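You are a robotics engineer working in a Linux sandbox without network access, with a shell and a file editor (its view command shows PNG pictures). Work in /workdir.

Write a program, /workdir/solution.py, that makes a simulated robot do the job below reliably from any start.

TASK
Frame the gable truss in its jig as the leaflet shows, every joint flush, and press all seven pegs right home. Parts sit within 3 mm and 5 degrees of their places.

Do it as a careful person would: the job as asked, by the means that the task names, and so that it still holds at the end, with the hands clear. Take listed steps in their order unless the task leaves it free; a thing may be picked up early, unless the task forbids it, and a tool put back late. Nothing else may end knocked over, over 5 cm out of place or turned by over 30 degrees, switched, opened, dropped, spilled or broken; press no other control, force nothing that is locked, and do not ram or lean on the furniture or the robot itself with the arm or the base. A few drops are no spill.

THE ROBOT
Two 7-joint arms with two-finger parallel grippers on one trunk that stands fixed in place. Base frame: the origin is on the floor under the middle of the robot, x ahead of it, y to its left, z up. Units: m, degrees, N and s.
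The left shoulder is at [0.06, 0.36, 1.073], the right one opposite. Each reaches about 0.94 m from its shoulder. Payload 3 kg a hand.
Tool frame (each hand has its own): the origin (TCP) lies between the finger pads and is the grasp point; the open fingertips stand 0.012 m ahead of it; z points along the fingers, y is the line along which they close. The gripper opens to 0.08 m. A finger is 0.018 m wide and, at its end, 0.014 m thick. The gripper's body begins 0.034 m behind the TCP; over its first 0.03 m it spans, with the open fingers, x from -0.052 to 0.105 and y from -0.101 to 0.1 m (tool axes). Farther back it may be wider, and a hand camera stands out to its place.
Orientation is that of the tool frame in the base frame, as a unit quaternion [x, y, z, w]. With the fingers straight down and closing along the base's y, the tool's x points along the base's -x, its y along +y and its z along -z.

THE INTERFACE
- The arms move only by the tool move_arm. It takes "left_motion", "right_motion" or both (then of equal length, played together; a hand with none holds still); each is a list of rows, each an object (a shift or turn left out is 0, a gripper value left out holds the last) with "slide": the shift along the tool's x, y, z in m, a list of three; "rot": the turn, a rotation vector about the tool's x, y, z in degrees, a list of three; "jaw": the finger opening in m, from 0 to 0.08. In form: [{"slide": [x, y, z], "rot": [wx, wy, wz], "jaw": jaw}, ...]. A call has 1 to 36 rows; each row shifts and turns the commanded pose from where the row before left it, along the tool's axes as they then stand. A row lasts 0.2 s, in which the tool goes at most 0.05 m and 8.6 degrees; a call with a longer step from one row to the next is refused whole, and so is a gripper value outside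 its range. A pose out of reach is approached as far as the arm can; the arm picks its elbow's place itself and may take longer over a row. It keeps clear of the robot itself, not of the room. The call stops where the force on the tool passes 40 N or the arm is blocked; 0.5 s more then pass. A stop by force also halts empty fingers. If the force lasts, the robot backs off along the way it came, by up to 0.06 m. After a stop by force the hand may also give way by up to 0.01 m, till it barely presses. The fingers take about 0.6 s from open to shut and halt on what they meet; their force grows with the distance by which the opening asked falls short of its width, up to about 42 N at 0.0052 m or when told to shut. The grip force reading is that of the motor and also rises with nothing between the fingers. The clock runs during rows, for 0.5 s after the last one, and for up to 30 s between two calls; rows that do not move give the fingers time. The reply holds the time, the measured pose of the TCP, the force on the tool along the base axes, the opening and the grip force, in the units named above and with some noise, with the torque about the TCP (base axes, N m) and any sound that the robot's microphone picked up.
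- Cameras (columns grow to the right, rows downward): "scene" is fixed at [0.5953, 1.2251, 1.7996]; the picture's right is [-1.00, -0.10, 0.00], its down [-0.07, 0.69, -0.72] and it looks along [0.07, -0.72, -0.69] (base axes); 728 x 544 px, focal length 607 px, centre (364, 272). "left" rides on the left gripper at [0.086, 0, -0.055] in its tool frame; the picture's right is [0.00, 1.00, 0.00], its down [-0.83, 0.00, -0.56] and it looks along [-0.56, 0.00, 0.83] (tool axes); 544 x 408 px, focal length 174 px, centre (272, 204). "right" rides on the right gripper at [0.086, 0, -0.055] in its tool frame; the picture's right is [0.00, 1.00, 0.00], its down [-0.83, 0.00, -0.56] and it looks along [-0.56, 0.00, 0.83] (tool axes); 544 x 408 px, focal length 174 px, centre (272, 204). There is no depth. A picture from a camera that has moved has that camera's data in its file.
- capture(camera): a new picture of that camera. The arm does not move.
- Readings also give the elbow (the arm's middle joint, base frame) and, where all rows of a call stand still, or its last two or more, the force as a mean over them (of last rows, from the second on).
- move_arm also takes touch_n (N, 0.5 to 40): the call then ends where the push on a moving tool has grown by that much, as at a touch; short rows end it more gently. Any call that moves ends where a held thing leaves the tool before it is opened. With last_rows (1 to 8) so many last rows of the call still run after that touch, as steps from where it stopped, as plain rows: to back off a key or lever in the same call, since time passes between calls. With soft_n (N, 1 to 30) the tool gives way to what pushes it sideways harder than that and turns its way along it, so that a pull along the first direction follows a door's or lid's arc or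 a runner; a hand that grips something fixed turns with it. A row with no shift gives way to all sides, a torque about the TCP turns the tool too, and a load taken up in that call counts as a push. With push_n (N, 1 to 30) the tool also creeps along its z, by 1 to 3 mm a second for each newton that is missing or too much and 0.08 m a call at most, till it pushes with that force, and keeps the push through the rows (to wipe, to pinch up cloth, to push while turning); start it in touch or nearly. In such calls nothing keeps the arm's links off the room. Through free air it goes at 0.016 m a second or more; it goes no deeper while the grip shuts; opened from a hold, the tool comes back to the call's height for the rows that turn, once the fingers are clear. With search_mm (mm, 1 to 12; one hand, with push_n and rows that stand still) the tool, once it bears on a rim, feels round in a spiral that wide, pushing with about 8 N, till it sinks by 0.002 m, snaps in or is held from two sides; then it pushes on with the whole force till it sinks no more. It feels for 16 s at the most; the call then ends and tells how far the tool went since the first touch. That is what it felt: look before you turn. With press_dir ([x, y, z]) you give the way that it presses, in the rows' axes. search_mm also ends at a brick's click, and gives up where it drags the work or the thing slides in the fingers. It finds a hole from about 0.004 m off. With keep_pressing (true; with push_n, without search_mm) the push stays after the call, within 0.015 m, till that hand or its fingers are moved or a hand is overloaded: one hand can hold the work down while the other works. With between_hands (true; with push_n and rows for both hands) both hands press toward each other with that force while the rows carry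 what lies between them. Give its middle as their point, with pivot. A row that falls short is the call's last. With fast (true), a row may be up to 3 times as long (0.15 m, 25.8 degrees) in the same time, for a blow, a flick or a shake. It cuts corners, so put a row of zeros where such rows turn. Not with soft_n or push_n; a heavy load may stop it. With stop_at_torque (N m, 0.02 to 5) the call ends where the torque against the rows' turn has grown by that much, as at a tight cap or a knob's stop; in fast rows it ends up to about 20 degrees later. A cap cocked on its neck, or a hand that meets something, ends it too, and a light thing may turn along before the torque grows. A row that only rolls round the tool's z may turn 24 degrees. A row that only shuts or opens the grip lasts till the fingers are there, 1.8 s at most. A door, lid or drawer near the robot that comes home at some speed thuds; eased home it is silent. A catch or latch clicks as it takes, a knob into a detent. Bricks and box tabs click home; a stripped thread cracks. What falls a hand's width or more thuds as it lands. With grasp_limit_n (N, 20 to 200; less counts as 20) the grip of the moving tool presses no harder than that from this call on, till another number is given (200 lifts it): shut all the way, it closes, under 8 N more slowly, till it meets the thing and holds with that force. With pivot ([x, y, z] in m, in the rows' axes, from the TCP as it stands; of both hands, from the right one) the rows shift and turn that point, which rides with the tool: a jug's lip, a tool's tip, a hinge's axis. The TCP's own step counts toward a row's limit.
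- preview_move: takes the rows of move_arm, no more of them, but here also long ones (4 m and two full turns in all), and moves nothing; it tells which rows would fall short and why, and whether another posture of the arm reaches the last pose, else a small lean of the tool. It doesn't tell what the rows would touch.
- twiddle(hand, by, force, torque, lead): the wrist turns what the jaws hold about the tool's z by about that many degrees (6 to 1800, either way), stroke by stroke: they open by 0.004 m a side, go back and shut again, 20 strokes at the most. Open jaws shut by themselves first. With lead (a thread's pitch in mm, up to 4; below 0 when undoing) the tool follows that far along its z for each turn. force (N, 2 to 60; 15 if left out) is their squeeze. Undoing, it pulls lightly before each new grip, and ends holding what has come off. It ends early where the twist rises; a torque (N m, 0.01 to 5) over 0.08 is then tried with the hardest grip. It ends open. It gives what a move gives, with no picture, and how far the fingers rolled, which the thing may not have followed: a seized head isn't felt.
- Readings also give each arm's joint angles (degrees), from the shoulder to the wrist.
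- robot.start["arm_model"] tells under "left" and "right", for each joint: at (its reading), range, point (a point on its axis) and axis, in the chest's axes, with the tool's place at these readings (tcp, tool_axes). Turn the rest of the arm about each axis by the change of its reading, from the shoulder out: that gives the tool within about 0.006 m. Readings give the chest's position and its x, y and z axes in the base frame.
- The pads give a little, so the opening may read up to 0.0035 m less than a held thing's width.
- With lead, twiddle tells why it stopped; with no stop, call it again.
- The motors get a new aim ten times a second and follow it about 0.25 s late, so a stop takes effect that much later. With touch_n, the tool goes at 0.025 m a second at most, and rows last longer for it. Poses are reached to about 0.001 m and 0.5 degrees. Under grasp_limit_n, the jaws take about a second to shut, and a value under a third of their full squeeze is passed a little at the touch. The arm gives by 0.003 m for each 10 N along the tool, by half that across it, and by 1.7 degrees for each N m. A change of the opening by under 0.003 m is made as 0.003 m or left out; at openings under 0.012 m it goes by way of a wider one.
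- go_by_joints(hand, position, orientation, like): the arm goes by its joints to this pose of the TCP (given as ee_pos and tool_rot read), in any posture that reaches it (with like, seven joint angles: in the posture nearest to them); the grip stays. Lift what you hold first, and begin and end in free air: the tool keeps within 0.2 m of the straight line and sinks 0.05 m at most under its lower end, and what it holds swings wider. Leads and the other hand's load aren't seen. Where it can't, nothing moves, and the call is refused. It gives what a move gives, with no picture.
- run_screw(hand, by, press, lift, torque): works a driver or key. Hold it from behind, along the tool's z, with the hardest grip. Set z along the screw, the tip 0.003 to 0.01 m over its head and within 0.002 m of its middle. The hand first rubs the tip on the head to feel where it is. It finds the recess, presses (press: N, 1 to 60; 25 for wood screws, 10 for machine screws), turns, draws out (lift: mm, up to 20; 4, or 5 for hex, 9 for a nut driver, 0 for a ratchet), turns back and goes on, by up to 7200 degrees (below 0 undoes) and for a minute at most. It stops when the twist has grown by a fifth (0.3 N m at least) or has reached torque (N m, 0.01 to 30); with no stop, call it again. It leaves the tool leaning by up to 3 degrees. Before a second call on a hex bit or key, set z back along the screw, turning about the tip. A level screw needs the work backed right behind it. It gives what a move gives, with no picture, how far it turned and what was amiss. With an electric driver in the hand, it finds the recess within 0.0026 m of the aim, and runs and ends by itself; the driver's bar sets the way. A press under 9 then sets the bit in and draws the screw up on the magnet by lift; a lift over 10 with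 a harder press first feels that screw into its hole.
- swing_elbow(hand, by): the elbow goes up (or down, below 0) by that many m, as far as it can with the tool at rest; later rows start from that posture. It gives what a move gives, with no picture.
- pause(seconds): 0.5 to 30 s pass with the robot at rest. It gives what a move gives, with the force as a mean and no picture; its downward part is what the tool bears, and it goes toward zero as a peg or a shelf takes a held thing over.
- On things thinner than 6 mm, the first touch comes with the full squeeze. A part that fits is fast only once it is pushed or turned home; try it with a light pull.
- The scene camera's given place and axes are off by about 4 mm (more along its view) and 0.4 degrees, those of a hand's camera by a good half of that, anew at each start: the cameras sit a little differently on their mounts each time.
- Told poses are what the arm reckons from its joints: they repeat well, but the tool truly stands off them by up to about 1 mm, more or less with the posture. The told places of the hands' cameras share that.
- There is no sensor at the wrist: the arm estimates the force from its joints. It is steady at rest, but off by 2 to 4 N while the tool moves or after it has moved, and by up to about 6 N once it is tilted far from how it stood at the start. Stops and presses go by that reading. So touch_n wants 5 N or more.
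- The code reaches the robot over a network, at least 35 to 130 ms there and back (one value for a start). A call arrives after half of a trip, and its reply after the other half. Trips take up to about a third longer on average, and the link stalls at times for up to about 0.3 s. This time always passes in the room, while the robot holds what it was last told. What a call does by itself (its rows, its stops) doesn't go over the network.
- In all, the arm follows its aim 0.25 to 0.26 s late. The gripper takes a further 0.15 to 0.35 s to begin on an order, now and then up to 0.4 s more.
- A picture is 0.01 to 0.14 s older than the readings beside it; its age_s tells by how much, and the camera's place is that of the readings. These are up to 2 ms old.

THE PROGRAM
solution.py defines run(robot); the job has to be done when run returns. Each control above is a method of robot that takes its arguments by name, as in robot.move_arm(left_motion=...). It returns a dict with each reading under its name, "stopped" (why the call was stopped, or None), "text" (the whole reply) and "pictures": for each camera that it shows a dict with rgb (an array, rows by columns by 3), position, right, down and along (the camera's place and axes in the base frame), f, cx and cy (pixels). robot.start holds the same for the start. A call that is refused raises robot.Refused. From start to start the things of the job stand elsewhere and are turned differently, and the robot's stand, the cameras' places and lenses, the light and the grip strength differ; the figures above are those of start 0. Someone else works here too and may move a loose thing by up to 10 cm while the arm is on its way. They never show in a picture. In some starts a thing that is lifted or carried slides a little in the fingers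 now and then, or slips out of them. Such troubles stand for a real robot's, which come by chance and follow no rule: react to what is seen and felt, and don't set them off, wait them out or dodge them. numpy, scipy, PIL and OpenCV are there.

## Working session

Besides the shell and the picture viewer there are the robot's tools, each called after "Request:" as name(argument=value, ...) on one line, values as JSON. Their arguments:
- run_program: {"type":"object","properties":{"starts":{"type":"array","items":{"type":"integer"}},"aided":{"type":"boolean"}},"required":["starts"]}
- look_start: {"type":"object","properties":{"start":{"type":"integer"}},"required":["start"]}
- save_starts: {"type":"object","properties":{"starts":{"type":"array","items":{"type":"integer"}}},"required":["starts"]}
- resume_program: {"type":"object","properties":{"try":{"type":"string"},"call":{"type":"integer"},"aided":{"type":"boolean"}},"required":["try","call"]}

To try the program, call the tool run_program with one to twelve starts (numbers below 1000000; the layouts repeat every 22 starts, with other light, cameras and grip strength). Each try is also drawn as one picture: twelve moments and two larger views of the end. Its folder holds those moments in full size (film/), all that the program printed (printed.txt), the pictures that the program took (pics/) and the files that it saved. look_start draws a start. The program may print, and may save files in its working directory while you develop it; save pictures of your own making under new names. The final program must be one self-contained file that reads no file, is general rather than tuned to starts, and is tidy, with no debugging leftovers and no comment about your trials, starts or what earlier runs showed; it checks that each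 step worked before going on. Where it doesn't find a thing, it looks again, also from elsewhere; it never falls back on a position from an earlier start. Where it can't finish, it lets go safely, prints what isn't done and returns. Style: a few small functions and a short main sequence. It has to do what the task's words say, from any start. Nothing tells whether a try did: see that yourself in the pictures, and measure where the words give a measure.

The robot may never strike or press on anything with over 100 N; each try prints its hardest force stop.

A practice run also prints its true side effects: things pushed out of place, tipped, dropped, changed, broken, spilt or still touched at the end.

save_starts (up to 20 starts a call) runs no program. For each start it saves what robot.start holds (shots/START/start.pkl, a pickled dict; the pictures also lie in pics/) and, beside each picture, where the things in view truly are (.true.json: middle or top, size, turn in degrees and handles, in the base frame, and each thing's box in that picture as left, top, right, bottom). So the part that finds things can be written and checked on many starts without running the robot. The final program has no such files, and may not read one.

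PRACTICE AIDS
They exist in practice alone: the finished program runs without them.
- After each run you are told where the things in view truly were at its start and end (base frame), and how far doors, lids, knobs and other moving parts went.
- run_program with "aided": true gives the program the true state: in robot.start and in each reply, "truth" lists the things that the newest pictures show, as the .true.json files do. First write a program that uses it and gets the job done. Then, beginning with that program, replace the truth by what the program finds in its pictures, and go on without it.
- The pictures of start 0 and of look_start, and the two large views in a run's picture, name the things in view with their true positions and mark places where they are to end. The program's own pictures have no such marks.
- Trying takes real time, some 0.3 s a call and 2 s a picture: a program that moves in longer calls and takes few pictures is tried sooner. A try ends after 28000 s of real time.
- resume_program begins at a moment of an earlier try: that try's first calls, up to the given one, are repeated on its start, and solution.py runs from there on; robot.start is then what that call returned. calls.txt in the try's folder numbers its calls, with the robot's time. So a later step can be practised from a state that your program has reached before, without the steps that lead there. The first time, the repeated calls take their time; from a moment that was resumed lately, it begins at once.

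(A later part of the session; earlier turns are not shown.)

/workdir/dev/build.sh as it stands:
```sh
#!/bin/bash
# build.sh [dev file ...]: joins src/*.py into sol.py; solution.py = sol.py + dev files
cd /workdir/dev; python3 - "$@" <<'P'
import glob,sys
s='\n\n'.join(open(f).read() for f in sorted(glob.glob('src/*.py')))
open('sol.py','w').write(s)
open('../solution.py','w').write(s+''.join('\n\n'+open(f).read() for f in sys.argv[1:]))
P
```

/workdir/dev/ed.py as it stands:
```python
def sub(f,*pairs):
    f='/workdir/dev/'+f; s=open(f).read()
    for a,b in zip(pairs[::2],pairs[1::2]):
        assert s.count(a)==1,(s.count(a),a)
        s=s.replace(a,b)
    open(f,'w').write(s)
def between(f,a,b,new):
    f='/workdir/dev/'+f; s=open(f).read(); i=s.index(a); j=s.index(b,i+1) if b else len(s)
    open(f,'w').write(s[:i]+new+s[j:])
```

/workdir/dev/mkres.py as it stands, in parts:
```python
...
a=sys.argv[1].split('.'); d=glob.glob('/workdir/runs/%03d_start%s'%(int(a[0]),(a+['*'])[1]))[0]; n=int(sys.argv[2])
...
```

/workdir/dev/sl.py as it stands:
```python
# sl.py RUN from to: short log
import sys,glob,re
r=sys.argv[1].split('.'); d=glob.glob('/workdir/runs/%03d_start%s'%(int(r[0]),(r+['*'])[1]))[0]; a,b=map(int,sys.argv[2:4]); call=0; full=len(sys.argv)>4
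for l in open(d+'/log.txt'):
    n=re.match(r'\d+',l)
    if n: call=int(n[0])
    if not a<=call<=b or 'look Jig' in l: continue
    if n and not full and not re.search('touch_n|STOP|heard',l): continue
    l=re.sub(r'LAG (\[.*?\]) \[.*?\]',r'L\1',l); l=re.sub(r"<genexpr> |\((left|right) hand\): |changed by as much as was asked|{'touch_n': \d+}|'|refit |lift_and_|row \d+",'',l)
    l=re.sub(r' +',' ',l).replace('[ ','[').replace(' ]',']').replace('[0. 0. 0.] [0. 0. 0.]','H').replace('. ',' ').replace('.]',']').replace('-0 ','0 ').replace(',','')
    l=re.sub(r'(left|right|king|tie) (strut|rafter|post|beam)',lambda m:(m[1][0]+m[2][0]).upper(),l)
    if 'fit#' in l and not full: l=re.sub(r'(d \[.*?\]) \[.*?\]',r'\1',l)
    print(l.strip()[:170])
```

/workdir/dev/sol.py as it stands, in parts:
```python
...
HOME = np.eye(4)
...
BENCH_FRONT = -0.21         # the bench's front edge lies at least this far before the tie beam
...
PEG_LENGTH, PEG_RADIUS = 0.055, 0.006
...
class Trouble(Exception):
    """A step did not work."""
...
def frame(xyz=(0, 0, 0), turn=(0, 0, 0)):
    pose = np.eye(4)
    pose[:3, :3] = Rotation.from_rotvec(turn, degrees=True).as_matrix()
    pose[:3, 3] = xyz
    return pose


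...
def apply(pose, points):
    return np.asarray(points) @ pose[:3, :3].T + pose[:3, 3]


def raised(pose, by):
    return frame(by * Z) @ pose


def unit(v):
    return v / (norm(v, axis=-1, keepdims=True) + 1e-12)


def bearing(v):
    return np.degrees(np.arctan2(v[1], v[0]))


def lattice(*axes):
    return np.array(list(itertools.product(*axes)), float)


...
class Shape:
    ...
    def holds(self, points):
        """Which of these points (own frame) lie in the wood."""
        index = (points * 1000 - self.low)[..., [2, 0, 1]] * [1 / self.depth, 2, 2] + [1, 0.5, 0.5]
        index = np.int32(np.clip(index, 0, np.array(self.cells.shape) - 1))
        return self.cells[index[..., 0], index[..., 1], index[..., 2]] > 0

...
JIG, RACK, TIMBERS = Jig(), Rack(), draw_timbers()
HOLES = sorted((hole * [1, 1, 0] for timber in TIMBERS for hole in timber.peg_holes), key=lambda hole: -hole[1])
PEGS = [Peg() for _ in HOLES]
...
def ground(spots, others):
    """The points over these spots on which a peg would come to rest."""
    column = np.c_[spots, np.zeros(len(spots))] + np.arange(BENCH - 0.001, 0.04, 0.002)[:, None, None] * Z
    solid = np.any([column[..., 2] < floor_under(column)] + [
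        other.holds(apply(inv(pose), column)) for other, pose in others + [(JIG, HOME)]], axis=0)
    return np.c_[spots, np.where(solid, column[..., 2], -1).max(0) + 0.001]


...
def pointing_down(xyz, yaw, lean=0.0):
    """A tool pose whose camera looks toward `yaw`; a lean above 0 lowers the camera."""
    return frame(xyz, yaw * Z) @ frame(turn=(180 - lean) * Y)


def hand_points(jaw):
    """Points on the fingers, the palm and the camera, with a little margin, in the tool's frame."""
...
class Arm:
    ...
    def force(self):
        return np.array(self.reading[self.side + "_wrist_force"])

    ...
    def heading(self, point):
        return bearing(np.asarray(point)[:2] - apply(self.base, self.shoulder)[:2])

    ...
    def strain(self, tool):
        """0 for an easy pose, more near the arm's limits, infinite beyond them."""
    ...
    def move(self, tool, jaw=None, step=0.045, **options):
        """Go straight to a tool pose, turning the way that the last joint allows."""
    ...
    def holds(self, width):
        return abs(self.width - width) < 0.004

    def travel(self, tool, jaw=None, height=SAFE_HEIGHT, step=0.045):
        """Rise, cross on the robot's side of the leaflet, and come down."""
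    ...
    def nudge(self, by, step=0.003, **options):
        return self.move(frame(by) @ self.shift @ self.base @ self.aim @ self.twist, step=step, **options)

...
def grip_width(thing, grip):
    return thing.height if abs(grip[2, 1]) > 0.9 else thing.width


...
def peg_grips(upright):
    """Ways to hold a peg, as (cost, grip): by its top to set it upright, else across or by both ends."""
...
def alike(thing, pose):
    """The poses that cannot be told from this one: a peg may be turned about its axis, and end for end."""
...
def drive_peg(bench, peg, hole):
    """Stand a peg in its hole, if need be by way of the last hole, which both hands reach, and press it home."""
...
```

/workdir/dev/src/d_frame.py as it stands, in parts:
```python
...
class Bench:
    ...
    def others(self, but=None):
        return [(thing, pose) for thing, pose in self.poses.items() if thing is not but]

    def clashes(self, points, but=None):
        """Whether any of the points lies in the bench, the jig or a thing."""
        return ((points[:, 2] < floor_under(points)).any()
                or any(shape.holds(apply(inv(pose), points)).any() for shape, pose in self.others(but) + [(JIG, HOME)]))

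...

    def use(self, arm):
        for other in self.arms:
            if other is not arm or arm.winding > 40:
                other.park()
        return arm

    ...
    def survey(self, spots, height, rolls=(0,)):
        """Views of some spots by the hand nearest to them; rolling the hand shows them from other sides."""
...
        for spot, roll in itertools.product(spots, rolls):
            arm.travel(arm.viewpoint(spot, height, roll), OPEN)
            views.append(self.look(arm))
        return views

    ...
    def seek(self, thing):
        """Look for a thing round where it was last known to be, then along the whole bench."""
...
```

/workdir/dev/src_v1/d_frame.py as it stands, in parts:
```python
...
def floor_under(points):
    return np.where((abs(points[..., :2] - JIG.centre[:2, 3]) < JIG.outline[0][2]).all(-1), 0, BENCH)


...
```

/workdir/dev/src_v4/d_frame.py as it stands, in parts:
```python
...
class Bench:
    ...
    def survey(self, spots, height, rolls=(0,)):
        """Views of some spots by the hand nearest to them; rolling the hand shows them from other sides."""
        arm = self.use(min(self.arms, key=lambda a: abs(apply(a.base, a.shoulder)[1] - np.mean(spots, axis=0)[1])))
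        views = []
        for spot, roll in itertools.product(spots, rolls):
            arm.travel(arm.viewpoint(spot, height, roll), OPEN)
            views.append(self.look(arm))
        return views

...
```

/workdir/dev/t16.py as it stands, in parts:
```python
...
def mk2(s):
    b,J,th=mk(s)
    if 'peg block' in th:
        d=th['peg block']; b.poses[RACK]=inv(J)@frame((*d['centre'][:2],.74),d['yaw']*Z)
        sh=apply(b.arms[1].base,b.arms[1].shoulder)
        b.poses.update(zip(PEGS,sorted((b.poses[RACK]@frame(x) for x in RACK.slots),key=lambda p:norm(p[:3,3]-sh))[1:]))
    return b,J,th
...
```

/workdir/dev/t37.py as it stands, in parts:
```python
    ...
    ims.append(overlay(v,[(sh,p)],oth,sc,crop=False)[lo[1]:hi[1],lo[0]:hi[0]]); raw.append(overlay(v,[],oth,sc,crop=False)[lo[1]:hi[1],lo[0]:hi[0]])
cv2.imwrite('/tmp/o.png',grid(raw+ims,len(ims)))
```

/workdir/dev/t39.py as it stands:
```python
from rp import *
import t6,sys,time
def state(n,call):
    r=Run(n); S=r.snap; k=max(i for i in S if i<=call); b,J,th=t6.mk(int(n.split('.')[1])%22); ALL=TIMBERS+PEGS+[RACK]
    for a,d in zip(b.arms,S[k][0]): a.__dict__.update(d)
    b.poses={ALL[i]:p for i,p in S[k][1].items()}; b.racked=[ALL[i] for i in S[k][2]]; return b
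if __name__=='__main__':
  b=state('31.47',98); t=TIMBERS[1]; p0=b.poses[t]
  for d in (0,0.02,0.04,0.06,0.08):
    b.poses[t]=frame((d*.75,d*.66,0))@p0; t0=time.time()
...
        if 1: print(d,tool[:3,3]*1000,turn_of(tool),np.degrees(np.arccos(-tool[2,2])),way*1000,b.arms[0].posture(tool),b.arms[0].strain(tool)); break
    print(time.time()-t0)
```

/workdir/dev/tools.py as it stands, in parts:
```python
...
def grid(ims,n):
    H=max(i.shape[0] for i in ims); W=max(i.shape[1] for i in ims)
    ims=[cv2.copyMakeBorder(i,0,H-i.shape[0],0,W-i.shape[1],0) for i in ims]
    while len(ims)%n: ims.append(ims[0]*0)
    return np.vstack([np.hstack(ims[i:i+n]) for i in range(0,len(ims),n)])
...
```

```bash
cd /workdir/dev; cat > src/f_rake.py <<'P'
# ---------------------------------------------------------------- raking

def timber_strokes(bench, timber):
    """Ways to put shut fingertips on a timber and draw it toward the robot, best first, as (arm, tool, way)."""
    core = apply(bench.poses[timber], timber.core)
    arm = bench.arm_near(core.mean(0))
    shoulder = apply(arm.base, arm.shoulder)
    spots = np.unique((core[:, :2] / 0.005).round() * 0.005, axis=0)
    corners = np.array([ground(spots + c, bench.others()) for c in lattice(*[(-0.005, 0.005)] * 2)])
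    tops = [top for top in corners.mean(0)[np.ptp(corners[..., 2], axis=0) < 0.003] if top[2] > floor_under(top) + 0.01]
    tools = [pointing_down(top + 0.015 * Z, arm.heading(top), lean) @ frame(turn=spin * Z)
             for top in sorted(tops, key=lambda top: norm(top - shoulder))[:40]
             for lean in range(0, 46, 5) for spin in range(0, 360, 90)]
    for tool in sorted(tools, key=lambda tool: arm.strain(tool) + norm(tool[:2, 2])):
        if arm.strain(tool) < 8 and not bench.clashes(apply(raised(tool, 0.008), hand_points(0))):
            yield arm, tool, 0.05 * unit((shoulder - tool[:3, 3]) * [1, 1, 0])


def peg_strokes(bench, peg):
    """The same for a peg that lies in a corner: toward where a grip has most room."""
    def room(points, way):
        return cdist((points + way)[:, :2], walls[walls[:, 2] > middle[2], :2]).min(initial=0.015)

    pose = alike(peg, bench.poses[peg])[0]
    middle, across = apply(pose, PEG_LENGTH / 2 * Z), pose[:3, 1]
    spine = apply(pose, np.linspace(0.005 * Z, 0.05 * Z, 9))
    walls = ground(middle[:2] + lattice(*[np.arange(-0.1, 0.1, 0.002)] * 2), bench.others(peg))
    fingers = [apply(pose @ grip, np.outer((1, -1), Y) * (grip_width(peg, grip) / 2 + 0.01))
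               for _, grip in peg_grips(False)]
    ways = lattice((0, -0.012, 0.012, -0.024, 0.024), (0, -0.003, 0.003, -0.01, 0.01)) @ [np.cross(Z, across), across]
    for way in sorted(ways[1:], key=lambda way: 0.1 * way[0] - max(room(pair, way) for pair in fingers)):
        roll = way @ across * across
        shifts = [shift for shift in (-roll / 2, 0.005 * across, -0.005 * across) if norm(shift + roll) < 0.009]
        for shift, yaw, arm in itertools.product(shifts, range(0, 360, 90), bench.arms):
            tool = pointing_down(middle + shift + (PEG_RADIUS + 0.014) * Z, bearing(across) + yaw)
            if room(spine, way) > 0.004 and arm.strain(tool) < 2:
                yield arm, tool, way + roll


def rake_out(bench, thing, strokes):
    """Roll or drag a thing from where no grip reaches it, by the first stroke for which there is room."""
    for arm, tool, way in strokes:
        swept = np.vstack([apply(tool, hand_points(0)) + share * way for share in (0, 0.5, 1)])
        if not bench.clashes(swept, thing):
            bench.use(arm).travel(raised(tool, 0.045), 0)
            arm.move(raised(tool, -0.006), step=0.003, touch_n=6)
            if arm.force[2] < 4:
                arm.nudge(-0.0015 * Z)
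            arm.nudge(way, step=0.002, touch_n=15)
            arm.move(raised(arm.tool, 0.06), step=0.008)
            return bench.seek(thing)
    raise Trouble("no hand can take the %s where it lies" % thing.name)
P
python3 - <<'P'
from ed import *
sub('src/d_frame.py','''        arm = self.use(min(self.arms, key=lambda a: abs(apply(a.base, a.shoulder)[1] - np.mean(spots, axis=0)[1])))
        views = []
''','''        arm, views = self.use(self.arm_near(np.mean(spots, axis=0))), []
''','''    def use(self, arm):
''','''    def arm_near(self, point):
        return min(self.arms, key=lambda arm: abs(apply(arm.base, arm.shoulder)[1] - point[1]))

    def use(self, arm):
''')
sub('t39.py','''for tool,way in timber_strokes(b,t):
        if b.arms[0].strain(tool)<3: print(''','''for arm,tool,way in timber_strokes(b,t):
        if 1: print(''')
P
./build.sh; python3 t39.py | sed 's/np.float64//g'; python3 mkres.py 31.47 98; cat > ex9.py <<'P'
_adv=advance
def advance(bench,timber,variety):
    if timber is TIMBERS[2]: raise Trouble('enough')
    _adv(bench,timber,variety)
P
./build.sh dbg.py res.py ex9.py; sed -n 96,100p ../runs/031_start47/calls.txt
```

```text
0 [-20. 605.  41.] [-66. 152.   9.] 15.000000000000043 [-34. -36.   0.] ((0.6884059448441217), (0.0), (0.632373687777732)) 0.0
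0.12795448303222656
0.02 [ -5. 620.  41.] [-64. 148.  11.] 20.000000000000046 [-34. -36.   0.] ((0.6965982639235523), (0.0), (0.5800427995956638)) 0.3023408805892521
0.12841343879699707
0.04 [  5. 635.  41.] [-62. 144.  14.] 25.000000000000018 [-34. -36.   0.] ((0.7029829586892319), (0.0), (0.5207388384466952)) 1.1705362244882158
0.12575554847717285
0.06 [ 25. 645.  41.] [-58. 135.  18.] 34.999999999999986 [-35. -36.   0.] ((0.7068494547079343), (0.0), (0.3462133901104587)) 3.7357239295313214
0.1174309253692627
0.16891884803771973
/workdir/runs/031_start47 98
96 211.6 s move_arm
97 214.8 s move_arm
98 214.9 s capture
99 224.2 s move_arm
100 225.4 s go_by_joints
```

Request:
resume_program(try="031_start47", call=98)

```text
start 47: the program ran to its end; ended at 474 s after 104 calls; force stops 0; side effects: none; picture: runs/032_start47/film.png
truly, at the start (base frame, m): tie beam middle [0.497, 0.381, 0.759], turned -90.0 degrees; king post middle [0.667, 0.926, 0.759], turned 147.0 degrees; left strut middle [0.463, 0.809, 0.759], turned -100.0 degrees; right strut middle [0.474, -0.13, 0.759], turned 85.0 degrees; left rafter middle [0.766, 0.767, 0.759], turned -1.0 degrees; right rafter middle [0.814, -0.087, 0.759], turned -1.0 degrees; oak peg middle [0.549, -0.177, 0.775], turned -91.0 degrees; oak peg middle [0.592, -0.178, 0.775], turned -91.0 degrees; oak peg middle [0.635, -0.179, 0.775], turned -91.0 degrees; oak peg middle [0.678, -0.179, 0.775], turned -91.0 degrees; oak peg middle [0.549, -0.219, 0.775], turned -91.0 degrees; oak peg middle [0.592, -0.22, 0.775], turned -91.0 degrees; oak peg middle [0.635, -0.221, 0.775], turned -91.0 degrees; peg block middle [0.613, -0.199, 0.754], turned -91.0 degrees
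truly, at the end (base frame, m): tie beam middle [0.644, 0.35, 0.771], turned -90.0 degrees; king post middle [0.731, 0.35, 0.771], turned 0.0 degrees; left strut middle [0.463, 0.809, 0.759], turned -100.0 degrees; right strut middle [0.474, -0.13, 0.759], turned 85.0 degrees; left rafter middle [0.504, 0.551, 0.759], turned 90.0 degrees; right rafter middle [0.814, -0.087, 0.759], turned -1.0 degrees; oak peg middle [0.549, -0.177, 0.775], turned -91.0 degrees; oak peg middle [0.592, -0.178, 0.775], turned -91.0 degrees; oak peg middle [0.635, -0.179, 0.775], turned -91.0 degrees; oak peg middle [0.678, -0.179, 0.775], turned -91.0 degrees; oak peg middle [0.549, -0.219, 0.775], turned -91.0 degrees; oak peg middle [0.592, -0.22, 0.775], turned -91.0 degrees; oak peg middle [0.635, -0.221, 0.775], turned -91.0 degrees; peg block middle [0.613, -0.199, 0.754], turned -91.0 degrees
Stopped: enough. Not in place: left strut, right strut, left rafter, right rafter, 7 of the pegs.
real s 281
```

```bash
cd /workdir/dev; python3 sl.py 32.47 98 210 | grep -E "rake|>>" | cut -c1-170
```

```text
101 l rake_out [-19.5 605.3 41.3] w0.0 F [0.4 -0.2 1.9] STOP
104 l rake_out [-53.4 568.4 39.2] w0.0 F [1.7 0.2 0.8]
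>> search (KP [107 109 111 113] 0.99 [83 555.9 15.6] [0 0.12 146.69])
>> plan_carry None
116 l rake_out [-30.1 604.9 40.5] w0.0 F [0.9 -1.2 1.5] STOP
119 l rake_out [-63.5 568.4 38.9] w0.0 F [1.8 -0.9 0.5]
>> search (KP [122 124 126 128] 0.99 [82.7 556 15.5] [-0.11 0.16 146.8])
>> plan_carry None
131 l rake_out [-29.5 605 40.3] w0.0 F [1.2 -1.3 1.6] STOP
134 l rake_out [-63.1 568.6 39.3] w0.0 F [1.3 -0.9 0.9]
>> search (KP [137 139 141 143] 0.99 [82.3 555.8 15.7] [-0.14 0.09 147.18])
>> plan_carry None
146 l rake_out [-29.8 604.9 40.9] w0.0 F [1.0 -1.3 1.9] STOP
149 l rake_out [-62.7 568.7 39.5] w0.0 F [2.0 0.3 0.6]
>> search (KP [152 154 156 158] 0.99 [82.1 555.7 15.5] [0.06 0.09 147.63])
>> plan_carry None
161 l rake_out [-29.9 605.2 39.5] w0.0 F [0.8 -1.7 6.0] L[0.1 0.2 4.5]
163 l rake_out [-63.9 568.5 36] w0.0 F [1.6 -0.2 0.9]
>> search (KP [166 168 170 172] 0.99 [81 557.2 15.5] [-0.08 0.1 149.76])
>> plan_carry (KP left [114 0 -0] lean 24 y-1 [3.9 508.9 -12.4] [-0.1 0.03 149.76] False)
>> plan_carry (KP left [0 0 0] lean 0 y-1 H True)
```

```bash
cd /workdir/dev; python3 sl.py 32.47 99 105 f | cut -c1-170;  python3 sl.py 32.47 116 120 f | cut -c1-170; python3 sl.py 32.47 160 164 f | cut -c1-170
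cat > ex10.py <<'P'
def frame_truss(bench):
    t=TIMBERS[1]
    for target in (5,12):
        arm,tool,way=next(timber_strokes(bench,t))
        bench.use(arm).travel(raised(tool,0.045),0)
        arm.move(raised(tool,0.003),step=0.003,touch_n=6)
        rest=arm.force
        for _ in range(8):
            if arm.force[2]-rest[2]>target: break
            arm.nudge(-0.0015*Z)
        for _ in range(5): arm.nudge(way/10,step=0.002)
        arm.move(raised(arm.tool,0.06),step=0.008)
        bench.seek(t)
    raise Trouble('enough')
P
./build.sh dbg.py res.py ex10.py
```

```text
99 l travel [-20.3 605.4 96] w44.0 F [0.4 -1.7 -0.1]
100 l travel [-20.2 605.2 85.8] w0.0 F [1.4 -2.3 1.2]
101 l rake_out [-19.5 605.3 41.3] w0.0 F [0.4 -0.2 1.9] STOP
102 l rake_out [-20.2 604.8 40.9] w0.0 F [0.6 0.5 3.7]
104 l rake_out [-53.4 568.4 39.2] w0.0 F [1.7 0.2 0.8]
105 l rake_out [-54.3 567.9 99.6] w0.0 F [2.0 -1.4 -1.2]
116 l rake_out [-30.1 604.9 40.5] w0.0 F [0.9 -1.2 1.5] STOP
117 l rake_out [-30 604.9 40.5] w0.0 F [0.8 -1.2 3.4]
119 l rake_out [-63.5 568.4 38.9] w0.0 F [1.8 -0.9 0.5]
120 l rake_out [-64.1 568.2 99.1] w0.0 F [1.2 -1.5 -1.9]
160 l travel [-30.1 604.8 86.3] w0.0 F [1.3 -1.6 1.3]
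161 l rake_out [-29.9 605.2 39.5] w0.0 F [0.8 -1.7 6.0] L[0.1 0.2 4.5]
163 l rake_out [-63.9 568.5 36] w0.0 F [1.6 -0.2 0.9]
164 l rake_out [-64.3 567.8 95.7] w0.0 F [1.3 0.2 0.4]
```

Request:
resume_program(try="031_start47", call=98)

```text
start 47: the program ran to its end; ended at 292 s after 48 calls; force stops 0; side effects: none; picture: runs/033_start47/film.png
truly, at the start (base frame, m): tie beam middle [0.497, 0.381, 0.759], turned -90.0 degrees; king post middle [0.667, 0.926, 0.759], turned 147.0 degrees; left strut middle [0.463, 0.809, 0.759], turned -100.0 degrees; right strut middle [0.474, -0.13, 0.759], turned 85.0 degrees; left rafter middle [0.766, 0.767, 0.759], turned -1.0 degrees; right rafter middle [0.814, -0.087, 0.759], turned -1.0 degrees; oak peg middle [0.549, -0.177, 0.775], turned -91.0 degrees; oak peg middle [0.592, -0.178, 0.775], turned -91.0 degrees; oak peg middle [0.635, -0.179, 0.775], turned -91.0 degrees; oak peg middle [0.678, -0.179, 0.775], turned -91.0 degrees; oak peg middle [0.549, -0.219, 0.775], turned -91.0 degrees; oak peg middle [0.592, -0.22, 0.775], turned -91.0 degrees; oak peg middle [0.635, -0.221, 0.775], turned -91.0 degrees; peg block middle [0.613, -0.199, 0.754], turned -91.0 degrees
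truly, at the end (base frame, m): tie beam middle [0.644, 0.349, 0.771], turned -90.0 degrees; king post middle [0.735, 0.904, 0.759], turned 144.0 degrees; left strut middle [0.463, 0.809, 0.759], turned -100.0 degrees; left rafter middle [0.504, 0.551, 0.759], turned 90.0 degrees; right rafter middle [0.814, -0.087, 0.759], turned -1.0 degrees; oak peg middle [0.549, -0.177, 0.775], turned -91.0 degrees; oak peg middle [0.592, -0.178, 0.775], turned -91.0 degrees; oak peg middle [0.635, -0.179, 0.775], turned -91.0 degrees; oak peg middle [0.678, -0.179, 0.775], turned -91.0 degrees; oak peg middle [0.549, -0.219, 0.775], turned -91.0 degrees; oak peg middle [0.592, -0.22, 0.775], turned -91.0 degrees; oak peg middle [0.635, -0.221, 0.775], turned -91.0 degrees; peg block middle [0.613, -0.199, 0.754], turned -91.0 degrees
Stopped: enough. Not in place: king post, left strut, right strut, left rafter, right rafter, 7 of the pegs.
real s 82
```

```bash
cd /workdir/dev; python3 sl.py 33.47 99 200 f | grep -v travel | cut -c1-150
```

```text
101 l frame_truss [-19.8 605 44.6] w0.0 F [0.5 -1.4 2.6]
102 l frame_truss [-19.7 605.1 43.5] w0.0 F [0.4 -1.1 3.0]
103 l frame_truss [-19.8 604.9 41.5] w0.0 F [0.7 -1.0 2.2]
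104 l frame_truss [-19.7 604.9 41] w0.0 F [-0.8 -1.8 4.6]
105 l frame_truss [-19.8 604.9 41] w0.0 F [0.4 -1.2 6.3]
106 l frame_truss [-19.7 605 41] w0.0 F [-0.9 -2.1 8.2] L[0 -0.1 3.5]
107 l frame_truss [-22.8 601.3 40.9] w0.0 F [3.0 0.2 7.4] L[0.3 -0.2 3.4]
108 l frame_truss [-25.5 597.1 40.5] w0.0 F [4.1 -0.8 6.8] L[1.1 -0.7 3]
109 l frame_truss [-29.2 594.6 40.3] w0.0 F [4.4 0.2 4.3]
110 l frame_truss [-32.5 590.4 40.8] w0.0 F [5.9 0.4 7.6]
111 l frame_truss [-35.5 586.3 41] w0.0 F [5.6 -1.0 7.2]
112 l frame_truss [-37.5 585.7 97.1] w0.0 F [0.8 -2.2 -1.0]
>> search (KP [114 116 118 120] 0.99 [86.4 563.4 15.7] [0.14 0.12 145.99])
123 l frame_truss [-25.3 615.5 43.6] w0.0 F [0.6 -2.0 1.9]
124 l frame_truss [-25.3 615.6 42.6] w0.0 F [0.9 -1.9 1.7]
125 l frame_truss [-25.2 615.4 40.6] w0.0 F [0.8 -1.7 1.6]
126 l frame_truss [-25.2 615.4 40.6] w0.0 F [0.9 -1.4 3.1]
127 l frame_truss [-25.1 615.5 40.6] w0.0 F [-0.3 -2.4 6.1]
128 l frame_truss [-25.1 615.6 40.6] w0.0 F [-1.1 -3.5 8.2] L[0.1 0.2 3]
129 l frame_truss [-25.1 615.5 40.6] w0.0 F [0.3 -2.6 10.3] L[0.1 0.1 4.5]
130 l frame_truss [-25.1 615.5 40.6] w0.0 F [0.9 -1.6 9.0] L[0.1 0.1 6]
131 l frame_truss [-25.1 615.5 40.6] w0.0 F [1.0 -2.3 11.9] L[0.1 0.1 7.5]
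132 l frame_truss [-27.2 612.8 40.6] w0.0 F [2.8 -0.3 13.0] L[1.4 1.1 7.5]
133 l frame_truss [-30.3 608.3 40.3] w0.0 F [2.5 -0.6 13.5] L[1.7 0.3 7.2]
134 l frame_truss [-32.5 604.9 40.7] w0.0 F [5.3 1.4 13.1] L[2.9 0.5 7.6]
135 l frame_truss [-35.5 600.6 41.4] w0.0 F [4.9 -0.5 14.3] L[3.3 -0.1 8.3]
136 l frame_truss [-39.7 595.9 41.4] w0.0 F [4.2 -2.0 14.9] L[2.5 -1.1 8.3]
137 l frame_truss [-40.4 594.8 100] w0.0 F [1.2 -1.6 -2.4]
>> search (KP [139 141 143 145] 0.99 [83.9 559.6 15.7] [0.03 0.08 144.3])
```

```bash
cd /workdir/dev; python3 - <<'P'
from ed import *
f='src/f_rake.py'
between(f,'def timber_strokes','def peg_strokes','''def timber_strokes(bench, timber):
    """Ways to hook shut fingertips behind a timber and draw it nearer, best first, as (arm, tool, way)."""
    pose = bench.poses[timber]
    core = apply(pose, timber.core)
    arm = bench.arm_near(core.mean(0))
    shoulder = apply(arm.base, arm.shoulder)
    nearest = min(core, key=lambda point: norm(point - shoulder))
    way = 0.07 * unit((shoulder - nearest) * [1, 1, 0])
    tips = nearest + lattice(*[np.arange(-0.08, 0.08, 0.005)] * 2, [-0.002])
    tips = tips[timber.holds(apply(inv(pose), [tips + 0.3 * way, tips + 0.45 * way])).all(0)]
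    tools = [pointing_down(tip, bearing(-way), lean) @ frame(-0.012 * Z, spin * Z)
             for tip, lean, spin in itertools.product(tips, range(0, 46, 5), (0, 180))]
    for tool in sorted(tools, key=arm.strain):
        if arm.strain(tool) < 8 and not bench.clashes(apply(tool, hand_points(0.002)) + 0.04 * way):
            yield arm, tool, way


''')
sub(f,'''    """The same for a peg that lies in a corner: toward where a grip has most room."""''',
'''    """Ways to put shut fingertips on a peg that lies in a corner and draw it to where a grip has most room."""''',
'''            arm.move(raised(tool, -0.006), step=0.003, touch_n=6)
            if arm.force[2] < 4:
''','''            arm.move(raised(tool, -0.006 * (thing in PEGS)), step=0.003, touch_n=6)
            if thing in PEGS and arm.force[2] < 4:
''')
P
./build.sh; python3 t39.py | sed 's/np.float64//g'; ./build.sh dbg.py res.py ex9.py
```

```text
0 [ 19. 654.  28.] [-59. 134.  19.] 34.999999999999986 [-47. -52.   0.] ((0.7122082037656374), (0.6830548054946348), (0.3690965007729392)) 4.928970062980734
0.16171789169311523
0.13292789459228516
0.08087682723999023
0.06061887741088867
0.06036806106567383
```

```bash
cd /workdir/dev; python3 - <<'P'
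from ed import *
f='src/f_rake.py'
between(f,'    way = 0.07 * unit','def peg_strokes','''    tips, strokes = nearest + lattice(*[np.arange(-0.08, 0.08, 0.004)] * 2, [-0.001]), []
    for swerve in (0, -35, 35):
        way = -frame(turn=(arm.heading(nearest) + swerve) * Z)[:3, 0]
        wood = timber.holds(apply(inv(pose), [tips + d * way for d in (0, 0.012, 0.018, 0.028)]))
        for tip, lean, spin in itertools.product(tips[(wood.T == [0, 0, 1, 1]).all(1)], range(0, 46, 5), (0, 180)):
            tool = pointing_down(tip, arm.heading(tip), lean) @ frame(-0.012 * Z, (spin - swerve) * Z)
            strokes.append((arm.strain(tool) + abs(swerve) / 50, tool, 0.07 * way))
    for cost, tool, way in sorted(strokes, key=lambda s: s[0]):
        if cost < 8 and not bench.clashes(apply(tool, hand_points(0)) + 0.02 * way):
            yield arm, tool, way


''')
P
./build.sh; python3 t39.py | sed 's/np.float64//g'; ./build.sh dbg.py res.py ex9.py
```

```text
0 [ -2. 606.  30.] [-15. 163.  19.] 20.000000000000046 [-68. -15.  -0.] ((0.690418030134448), (-35.0), (0.5415080672369862)) 0.11788020273129637
0.07519125938415527
0.02 [ 12. 618.  30.] [-15. 159.  23.] 25.000000000000018 [-68. -15.  -0.] ((0.6982646164003422), (-35.0), (0.4828896247201296)) 0.7356223373146854
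0.0721127986907959
0.04 [ 27. 631.  29.] [-14. 154.  27.] 29.999999999999993 [-68. -15.  -0.] ((0.707905900888357), (-35.0), (0.43962798075740056)) 2.9469235717570155
0.07017016410827637
0.07035303115844727
0.06897807121276855
```

Request:
resume_program(try="031_start47", call=98)

```text
start 47: the program ran to its end; ended at 326 s after 44 calls; force stops 0; side effects: none; picture: runs/034_start47/film.png
truly, at the start (base frame, m): tie beam middle [0.497, 0.381, 0.759], turned -90.0 degrees; king post middle [0.667, 0.926, 0.759], turned 147.0 degrees; left strut middle [0.463, 0.809, 0.759], turned -100.0 degrees; right strut middle [0.474, -0.13, 0.759], turned 85.0 degrees; left rafter middle [0.766, 0.767, 0.759], turned -1.0 degrees; right rafter middle [0.814, -0.087, 0.759], turned -1.0 degrees; oak peg middle [0.549, -0.177, 0.775], turned -91.0 degrees; oak peg middle [0.592, -0.178, 0.775], turned -91.0 degrees; oak peg middle [0.635, -0.179, 0.775], turned -91.0 degrees; oak peg middle [0.678, -0.179, 0.775], turned -91.0 degrees; oak peg middle [0.549, -0.219, 0.775], turned -91.0 degrees; oak peg middle [0.592, -0.22, 0.775], turned -91.0 degrees; oak peg middle [0.635, -0.221, 0.775], turned -91.0 degrees; peg block middle [0.613, -0.199, 0.754], turned -91.0 degrees
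truly, at the end (base frame, m): tie beam middle [0.644, 0.349, 0.771], turned -90.0 degrees; king post middle [0.732, 0.35, 0.771], turned 0.0 degrees; left strut middle [0.463, 0.809, 0.759], turned -100.0 degrees; right strut middle [0.474, -0.13, 0.759], turned 85.0 degrees; left rafter middle [0.504, 0.551, 0.759], turned 90.0 degrees; right rafter middle [0.814, -0.087, 0.759], turned -1.0 degrees; oak peg middle [0.549, -0.177, 0.775], turned -91.0 degrees; oak peg middle [0.592, -0.178, 0.775], turned -91.0 degrees; oak peg middle [0.635, -0.179, 0.775], turned -91.0 degrees; oak peg middle [0.678, -0.179, 0.775], turned -91.0 degrees; oak peg middle [0.549, -0.219, 0.775], turned -91.0 degrees; oak peg middle [0.592, -0.22, 0.775], turned -91.0 degrees; oak peg middle [0.635, -0.221, 0.775], turned -91.0 degrees; peg block middle [0.613, -0.199, 0.754], turned -91.0 degrees
Stopped: enough. Not in place: left strut, right strut, left rafter, right rafter, 7 of the pegs.
real s 136
```

```bash
cd /workdir/dev; python3 sl.py 34.47 98 210 f | grep -E "rake|>>" | cut -c1-170
```

```text
101 l rake_out [-1.6 605 30.2] w0.0 F [0.5 -0.7 2.8]
103 l rake_out [-69.7 591 31] w0.0 F [3.7 -1.1 0.9]
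104 l rake_out [-70.6 590.1 90.4] w0.0 F [0.2 -1.0 -0.6]
>> search (KP [107 109 111 113] 0.99 [30.5 562.1 15.4] [-0.21 0.22 159.33])
>> plan_carry (KP left [114 0 -0] lean 0 y-1 [99.7 450.9 -12.4] [-0.24 0.04 159.33] False)
>> plan_carry (KP left [0 0 0] lean 0 y-1 H True)
```

```bash
cd /workdir/dev; cat t16.py; cat t6.py | head -40
```

```text
# planner on all layouts with true poses
from t6 import *
import sys
def gs(t,g):
    g=inv(t.centre)@g; return '%+d/%+d%s'%(round(g[0,3]*1000),round(-np.degrees(np.arcsin(np.clip(g[2,0],-1,1)))),'^'*bool(g[2,3]>0.0055 and t.name!='tie beam'))
def mk2(s):
    b,J,th=mk(s)
    if 'peg block' in th:
        d=th['peg block']; b.poses[RACK]=inv(J)@frame((*d['centre'][:2],.74),d['yaw']*Z)
        sh=apply(b.arms[1].base,b.arms[1].shoulder)
        b.poses.update(zip(PEGS,sorted((b.poses[RACK]@frame(x) for x in RACK.slots),key=lambda p:norm(p[:3,3]-sh))[1:]))
    return b,J,th
import sol
def fake_run(c):
    out.append('%s%s%s%s'%(''.join(w[0] for w in c.thing.name.split()).upper()*(c.thing in TIMBERS)+c.arm.side[0],gs(c.thing,c.grip),'S'*(not c.lifted),''))
    c.bench.poses[c.thing]=c.goal; return True
Carry.run=fake_run
def fake_press(b,c,h):
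    out.append('P%s%s|'%(c.arm.side[0],gs(c.thing,c.grip))); return True
sol.press_peg=fake_press
def fake_tip(b,t,arm):
    out.append('TIP'+arm.side[0]); e=frame((BOARD_FRONT-.02,0,0)); b.poses[t]=t.levelled(e@frame(turn=-90*Y)@inv(e)@b.poses[t])
sol.tip_over=fake_tip
if __name__=='__main__':
  for s in map(int,sys.argv[1:]):
    b,J,th=mk2(s); out=[]; t0=time.time(); tm=0
    b.inspect=lambda:0
    try: frame_truss(b)
    except Trouble as e: out.append('FAIL')
    if RACK in b.poses:
      for p,h in zip(PEGS,HOLES):
        t1=time.time()
        try: drive_peg(b,p,h)
        except Trouble as e: out.append('FAIL|'); b.poses[p]=frame(h)
        tm=max(tm,time.time()-t1)
    print(s,' '.join(out).replace('+0/+0',''),round(time.time()-t0,1),round(tm,1),flush=True)
from tools import start
from sol import *
import json,time
np.set_printoptions(precision=0,suppress=True,linewidth=150)
L=json.load(open('jigs.json'))
def truth(s):
    th={}
    for k in (s,s+22):
      if k<40:
        for c in ['scene','left','right']:
            for t in json.load(open(f'../shots/{k}/pics/000_{c}.true.json'))['things']: th.setdefault(t['name'],t)
    return th
def true_pose(t,d):
    o=np.vstack(t.outline()); mid=(o.min(0)+o.max(0))/2
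    flip={'tie beam':180,'left strut':180,'right rafter':180}.get(t.name,0)
    return frame(d['centre'],(d['yaw']+flip)*Z)@frame([-mid[0],-mid[1],t.centre[2,3]-.019])@inv(t.centre)
def mk(s):
    r=type('R',(),{'start':start(s)}); b=Bench(r); J=frame([*L[str(s)][:2],.752]); th=truth(s)
    for a in b.arms: a.base=inv(J)
    for t in TIMBERS: b.poses[t]=inv(J)@true_pose(t,th[t.name])
    return b,J,th
if __name__=='__main__':
  for s in range(22):
    b,J,th=mk(s); out=[]; t0=time.time()
    for t in TIMBERS:
        try:
          for k in range(3):
            arm,grip,goal,lifted=plan_carry(b,t); g=inv(t.centre)@grip
            out.append('%s%+d/%+d%s%s'%(arm.side[0],round(g[0,3]*1000),round(-np.degrees(np.arcsin(g[2,0]))),'S'*(not lifted),'>'*(goal is not HOME))); b.poses[t]=goal
            if goal is HOME: break
        except Trouble: out.append('FAIL'); b.poses[t]=HOME
    print(s,' '.join(out),round(time.time()-t0,1))
```

```bash
cd /workdir/dev; cat > t41.py <<'P'
# planner with things displaced
import t16,sol,sys
from t16 import *
def fake_rake(b,t,strokes):
    for arm,tool,way in strokes:
        swept=np.vstack([apply(tool,hand_points(0))+s*way for s in (0,.5,1)])
        if not b.clashes(swept,t):
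            t16.out.append('RAKE'); b.poses[t]=frame(way*.6)@b.poses[t]; return
    raise Trouble('no rake')
sol.rake_out=fake_rake
for s in map(int,sys.argv[1:]):
    n=0
    for t in TIMBERS+[RACK]:
        for yaw in range(0,360,45):
            b,J,th=mk2(s); b.inspect=lambda:0
            if t not in b.poses: continue
            for d in (.1,.07,.04):
                mv=frame(frame(turn=(yaw+s*7)*Z)[:3,0]*d); p=mv@b.poses[t]
                keep=dict(b.poses)
                if t is RACK: b.poses={k:v for k,v in keep.items() if k not in PEGS}
                pts=apply(p,t.table[:,:3]/1000)
                ok=(np.ptp(floor_under(pts))==0 and pts[:,0].min()>BENCH_FRONT and not b.clashes(pts*[1,1,0]+0.01*Z,t)) and abs(pts[:,1]).max()<.74
                b.poses=keep
                if ok: break
            if not ok: continue
            for k in [t]+PEGS*(t is RACK): b.poses[k]=mv@b.poses[k]
            t16.out=out=[]; n+=1; t0=time.time(); pos=np.round((J@p@t.centre)[:2,3]*1000)
            try:
                if t is RACK:
                    for k in TIMBERS: b.poses[k]=HOME
                    for pg,h in zip(PEGS,HOLES): drive_peg(b,pg,h)
                else: frame_truss(b)
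            except Trouble as e: out.append('FAIL %s'%e)
            txt=' '.join(out).replace('+0/+0','')
            if 'FAIL' in txt or 'RAKE' in txt: print(s,t.name,pos,txt[-150:],round(time.time()-t0),flush=True)
    print('layout',s,n,flush=True)
P
(OMP_NUM_THREADS=1 OPENBLAS_NUM_THREADS=1 timeout 3000 python3 t41.py $(seq 0 2 21) > /tmp/a.txt 2>&1 &  OMP_NUM_THREADS=1 OPENBLAS_NUM_THREADS=1 timeout 3000 python3 t41.py $(seq 1 2 21) > /tmp/b.txt 2>&1; wait); cat /tmp/a.txt /tmp/b.txt | grep -v ^layout | cut -c1-170; cat /tmp/a.txt /tmp/b.txt | grep ^layout | tr '\n' ';'
```

```text
Still running in the background as job /tmp/bash_jobs.1000/6bc83d737544 (pid 10393).
```

```bash
cat /tmp/a.txt /tmp/b.txt | cut -c1-170
```

```text
0 king post [735. 621.] TBl LSl RAKE LRl+45/-24 KPl RSr RAKE RAKE RAKE RAKE RAKE FAIL no rake 18
0 left rafter [830. 615.] TBl LSl RAKE RAKE LRl+0/+12 KPl+0/-6 RSr RAKE RAKE RAKE RAKE RAKE FAIL no rake 18
layout 0 38
2 king post [916. 855.] TBl LRl-15/+12 FAIL no rake 9
2 king post [855. 891.] TBl LRl-15/+12 FAIL no rake 11
2 king post [802. 899.] TBl RAKE KPl-130/+30S KPl LSl RSr^ RSl LRl-15/+12 RRr+0/+6 13
layout 2 43
layout 4 45
6 king post [832. 783.] TBl LRl RAKE KPl+114/+6S KPl^ LSl RSr^ RSl LRl RRr-15/+0^ 21
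6 king post [880. 730.] TBl LRl RAKE KPl+114/+18S KPl+15/+0 LSl RSr^ RSl LRl RRr-15/+0^ 19
6 right strut [ 637. -394.] TBl KPl+15/-24 KPl LSl RRr^ RAKE RSrS RSl-15/-6 RSl+0/+12 LRl RRr RRr-15/+0 16
6 right strut [ 647. -423.] TBl KPl+15/-24 KPl LSl RRr^ RAKE RSr^S RSl-15/+0 RSl+0/+12 LRl RRr RRr-15/+0 18
layout 6 42
layout 8 42
layout 1 38
3 king post [753. 967.] TBl LRl-15/+12 FAIL no rake 10
3 king post [688. 995.] TBl RAKE LRl-15/+12 RAKE KPl+30/+0S KPl+15/+0 LSl RSl RSl LRl RRr+15/+6 RRl 22
3 king post [634. 996.] TBl RAKE KPl+30/+0S KPl LSl RSl RSl LRl-15/+12 RRr+15/+6 RRl 12
3 king post [751. 890.] TBl LRl-15/+12 RAKE KPl+114/+0S KPl LSl RSl RSl LRl RRr+15/+6 RRl 19
3 right strut [ 500. -187.] TBl KPl+114/+0S KPl LSl RAKE RSl-15/+0 RSl LRl-15/+12 RRr+15/+6 RRl 13
layout 3 42
5 left rafter [824. 706.] TBl LSl FAIL no rake 12
layout 5 36
7 right strut [ 670. -427.] TBl KPl+15/-18 KPl LSl FAIL no rake 5
```

```bash
cd /workdir/dev; cat /tmp/a.txt /tmp/b.txt | grep -E "^(9|[12][0-9]) |^layout (9|[12][0-9])" | cut -c1-170
```

```text
layout 10 44
12 king post [744. 995.] TBl RAKE KPl-130/+30S KPl+0/+6 LSl RSl+0/-6 LRl-90/+0S LRl RRl+15/+12^ 25
12 king post [812. 958.] TBl FAIL no rake 5
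12 left strut [559. 895.] TBl LRl-30/+12 RAKE RAKE LSl KPl+0/+12 LSl RSl+0/-6 LRl RRl+15/+12^ 10
layout 9 42
11 king post [637. 735.] TBl LRl+30/+12 KPl RAKE RAKE RAKE RAKE RAKE FAIL no rake 5
11 king post [768. 734.] TBl LRl+15/+12^ KPl+0/+12 RAKE RAKE RAKE RAKE RAKE FAIL no rake 8
layout 11 38
```

```bash
cd /workdir/dev; cat /tmp/a.txt /tmp/b.txt | grep -E "^(1[3-9]|2[0-9]) |^layout (1[2-9]|2[0-9])" | cut -c1-170
cat > t42.py <<'P'
# replay displaced cases "layout:thingIdx:x:y" and draw the state at each RAKE / at the end
import t16,sol,sys
from t16 import *
from tools import grid
def draw(b,txt,tool=None,way=None):
    im=np.full((330,720,3),90,np.uint8); P=lambda q:np.int32(np.c_[360-q[:,1]*450,200-q[:,0]*450])
    cv2.fillPoly(im,[P(JIG.board+[.08,0])],(190,210,220))
    for t,p in b.poses.items():
        for pr in t.prisms: h=cv2.convexHull(P(apply(p,pr))); cv2.fillPoly(im,[h],(60,130,210) if t in TIMBERS else (150,200,200)); cv2.polylines(im,[h],1,(0,0,0))
    if tool is not None: cv2.arrowedLine(im,*map(tuple,P(np.array([tool[:3,3],tool[:3,3]+way])).tolist()),(0,0,255),2)
    cv2.putText(im,txt[-90:],(3,14),0,.45,(255,255,255),1); return im
ims=[]
def fake_rake(b,t,strokes):
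    for arm,tool,way in strokes:
        swept=np.vstack([apply(tool,hand_points(0))+s*way for s in (0,.5,1)])
        if not b.clashes(swept,t):
            if 'RAKE' not in t16.out: ims.append(draw(b,case+' '+t.name,tool,way))
            t16.out.append('RAKE'); b.poses[t]=frame(way*.7)@b.poses[t]; return
    if 'RAKE' not in t16.out: ims.append(draw(b,case+' '+t.name))
    raise Trouble('no rake')
sol.rake_out=fake_rake
for case in sys.argv[1:]:
    s,k,x,y=map(int,case.split(':')); t=TIMBERS[k]; b,J,th=mk2(s); b.inspect=lambda:0
    b.poses[t]=frame(np.r_[np.array([x,y])/1000-(J@b.poses[t]@t.centre)[:2,3],0])@b.poses[t]; t16.out=out=[]; t0=time.time(); n=len(ims)
    try: frame_truss(b)
    except Trouble as e: out.append('FAIL')
    txt=' '.join(out).replace('+0/+0',''); print(case,txt,round(time.time()-t0)); ims+=[draw(b,txt)]*(2-len(ims)+n)
cv2.imwrite('/tmp/o.png',grid(ims,2))
P
python3 t42.py 0:1:735:621 5:4:824:706 7:3:670:-427 11:1:768:734
```

```text
layout 12 41
layout 14 36
16 king post [864. 803.] TBl LRl RAKE KPl-130/+30S KPl+0/+6 LSl RSl+0/+24 RSl LRl RRr 19
layout 16 40
18 king post [882. 932.] TBl FAIL no rake 3
18 king post [817. 972.] TBl LSl-15/+0 FAIL no rake 9
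18 right strut [ 540. -213.] TBl LRl-45/+12^ KPl-130/+12S KPl LSl RRl+0/+6^ RAKE RSl RSl LRl RRl+15/+0 17
18 left rafter [848. 793.] TBl LSl-15/+0 RAKE FAIL no rake 8
layout 18 43
20 king post [749. 805.] TBl LRl+30/+12 KPl+0/+12 RAKE RAKE RAKE RAKE RAKE FAIL no rake 7
layout 13 35
layout 15 38
layout 17 27
layout 19 42
0:1:735:621 TBl LSl RAKE LRl+45/-24 KPl RSr RAKE RAKE RAKE RAKE FAIL 28
5:4:824:706 TBl LSl FAIL 22
7:3:670:-427 TBl KPl+15/-18 KPl LSl FAIL 8
11:1:768:734 TBl LRl+15/+12^ KPl+0/+12 RAKE RAKE RAKE RAKE FAIL 13
```

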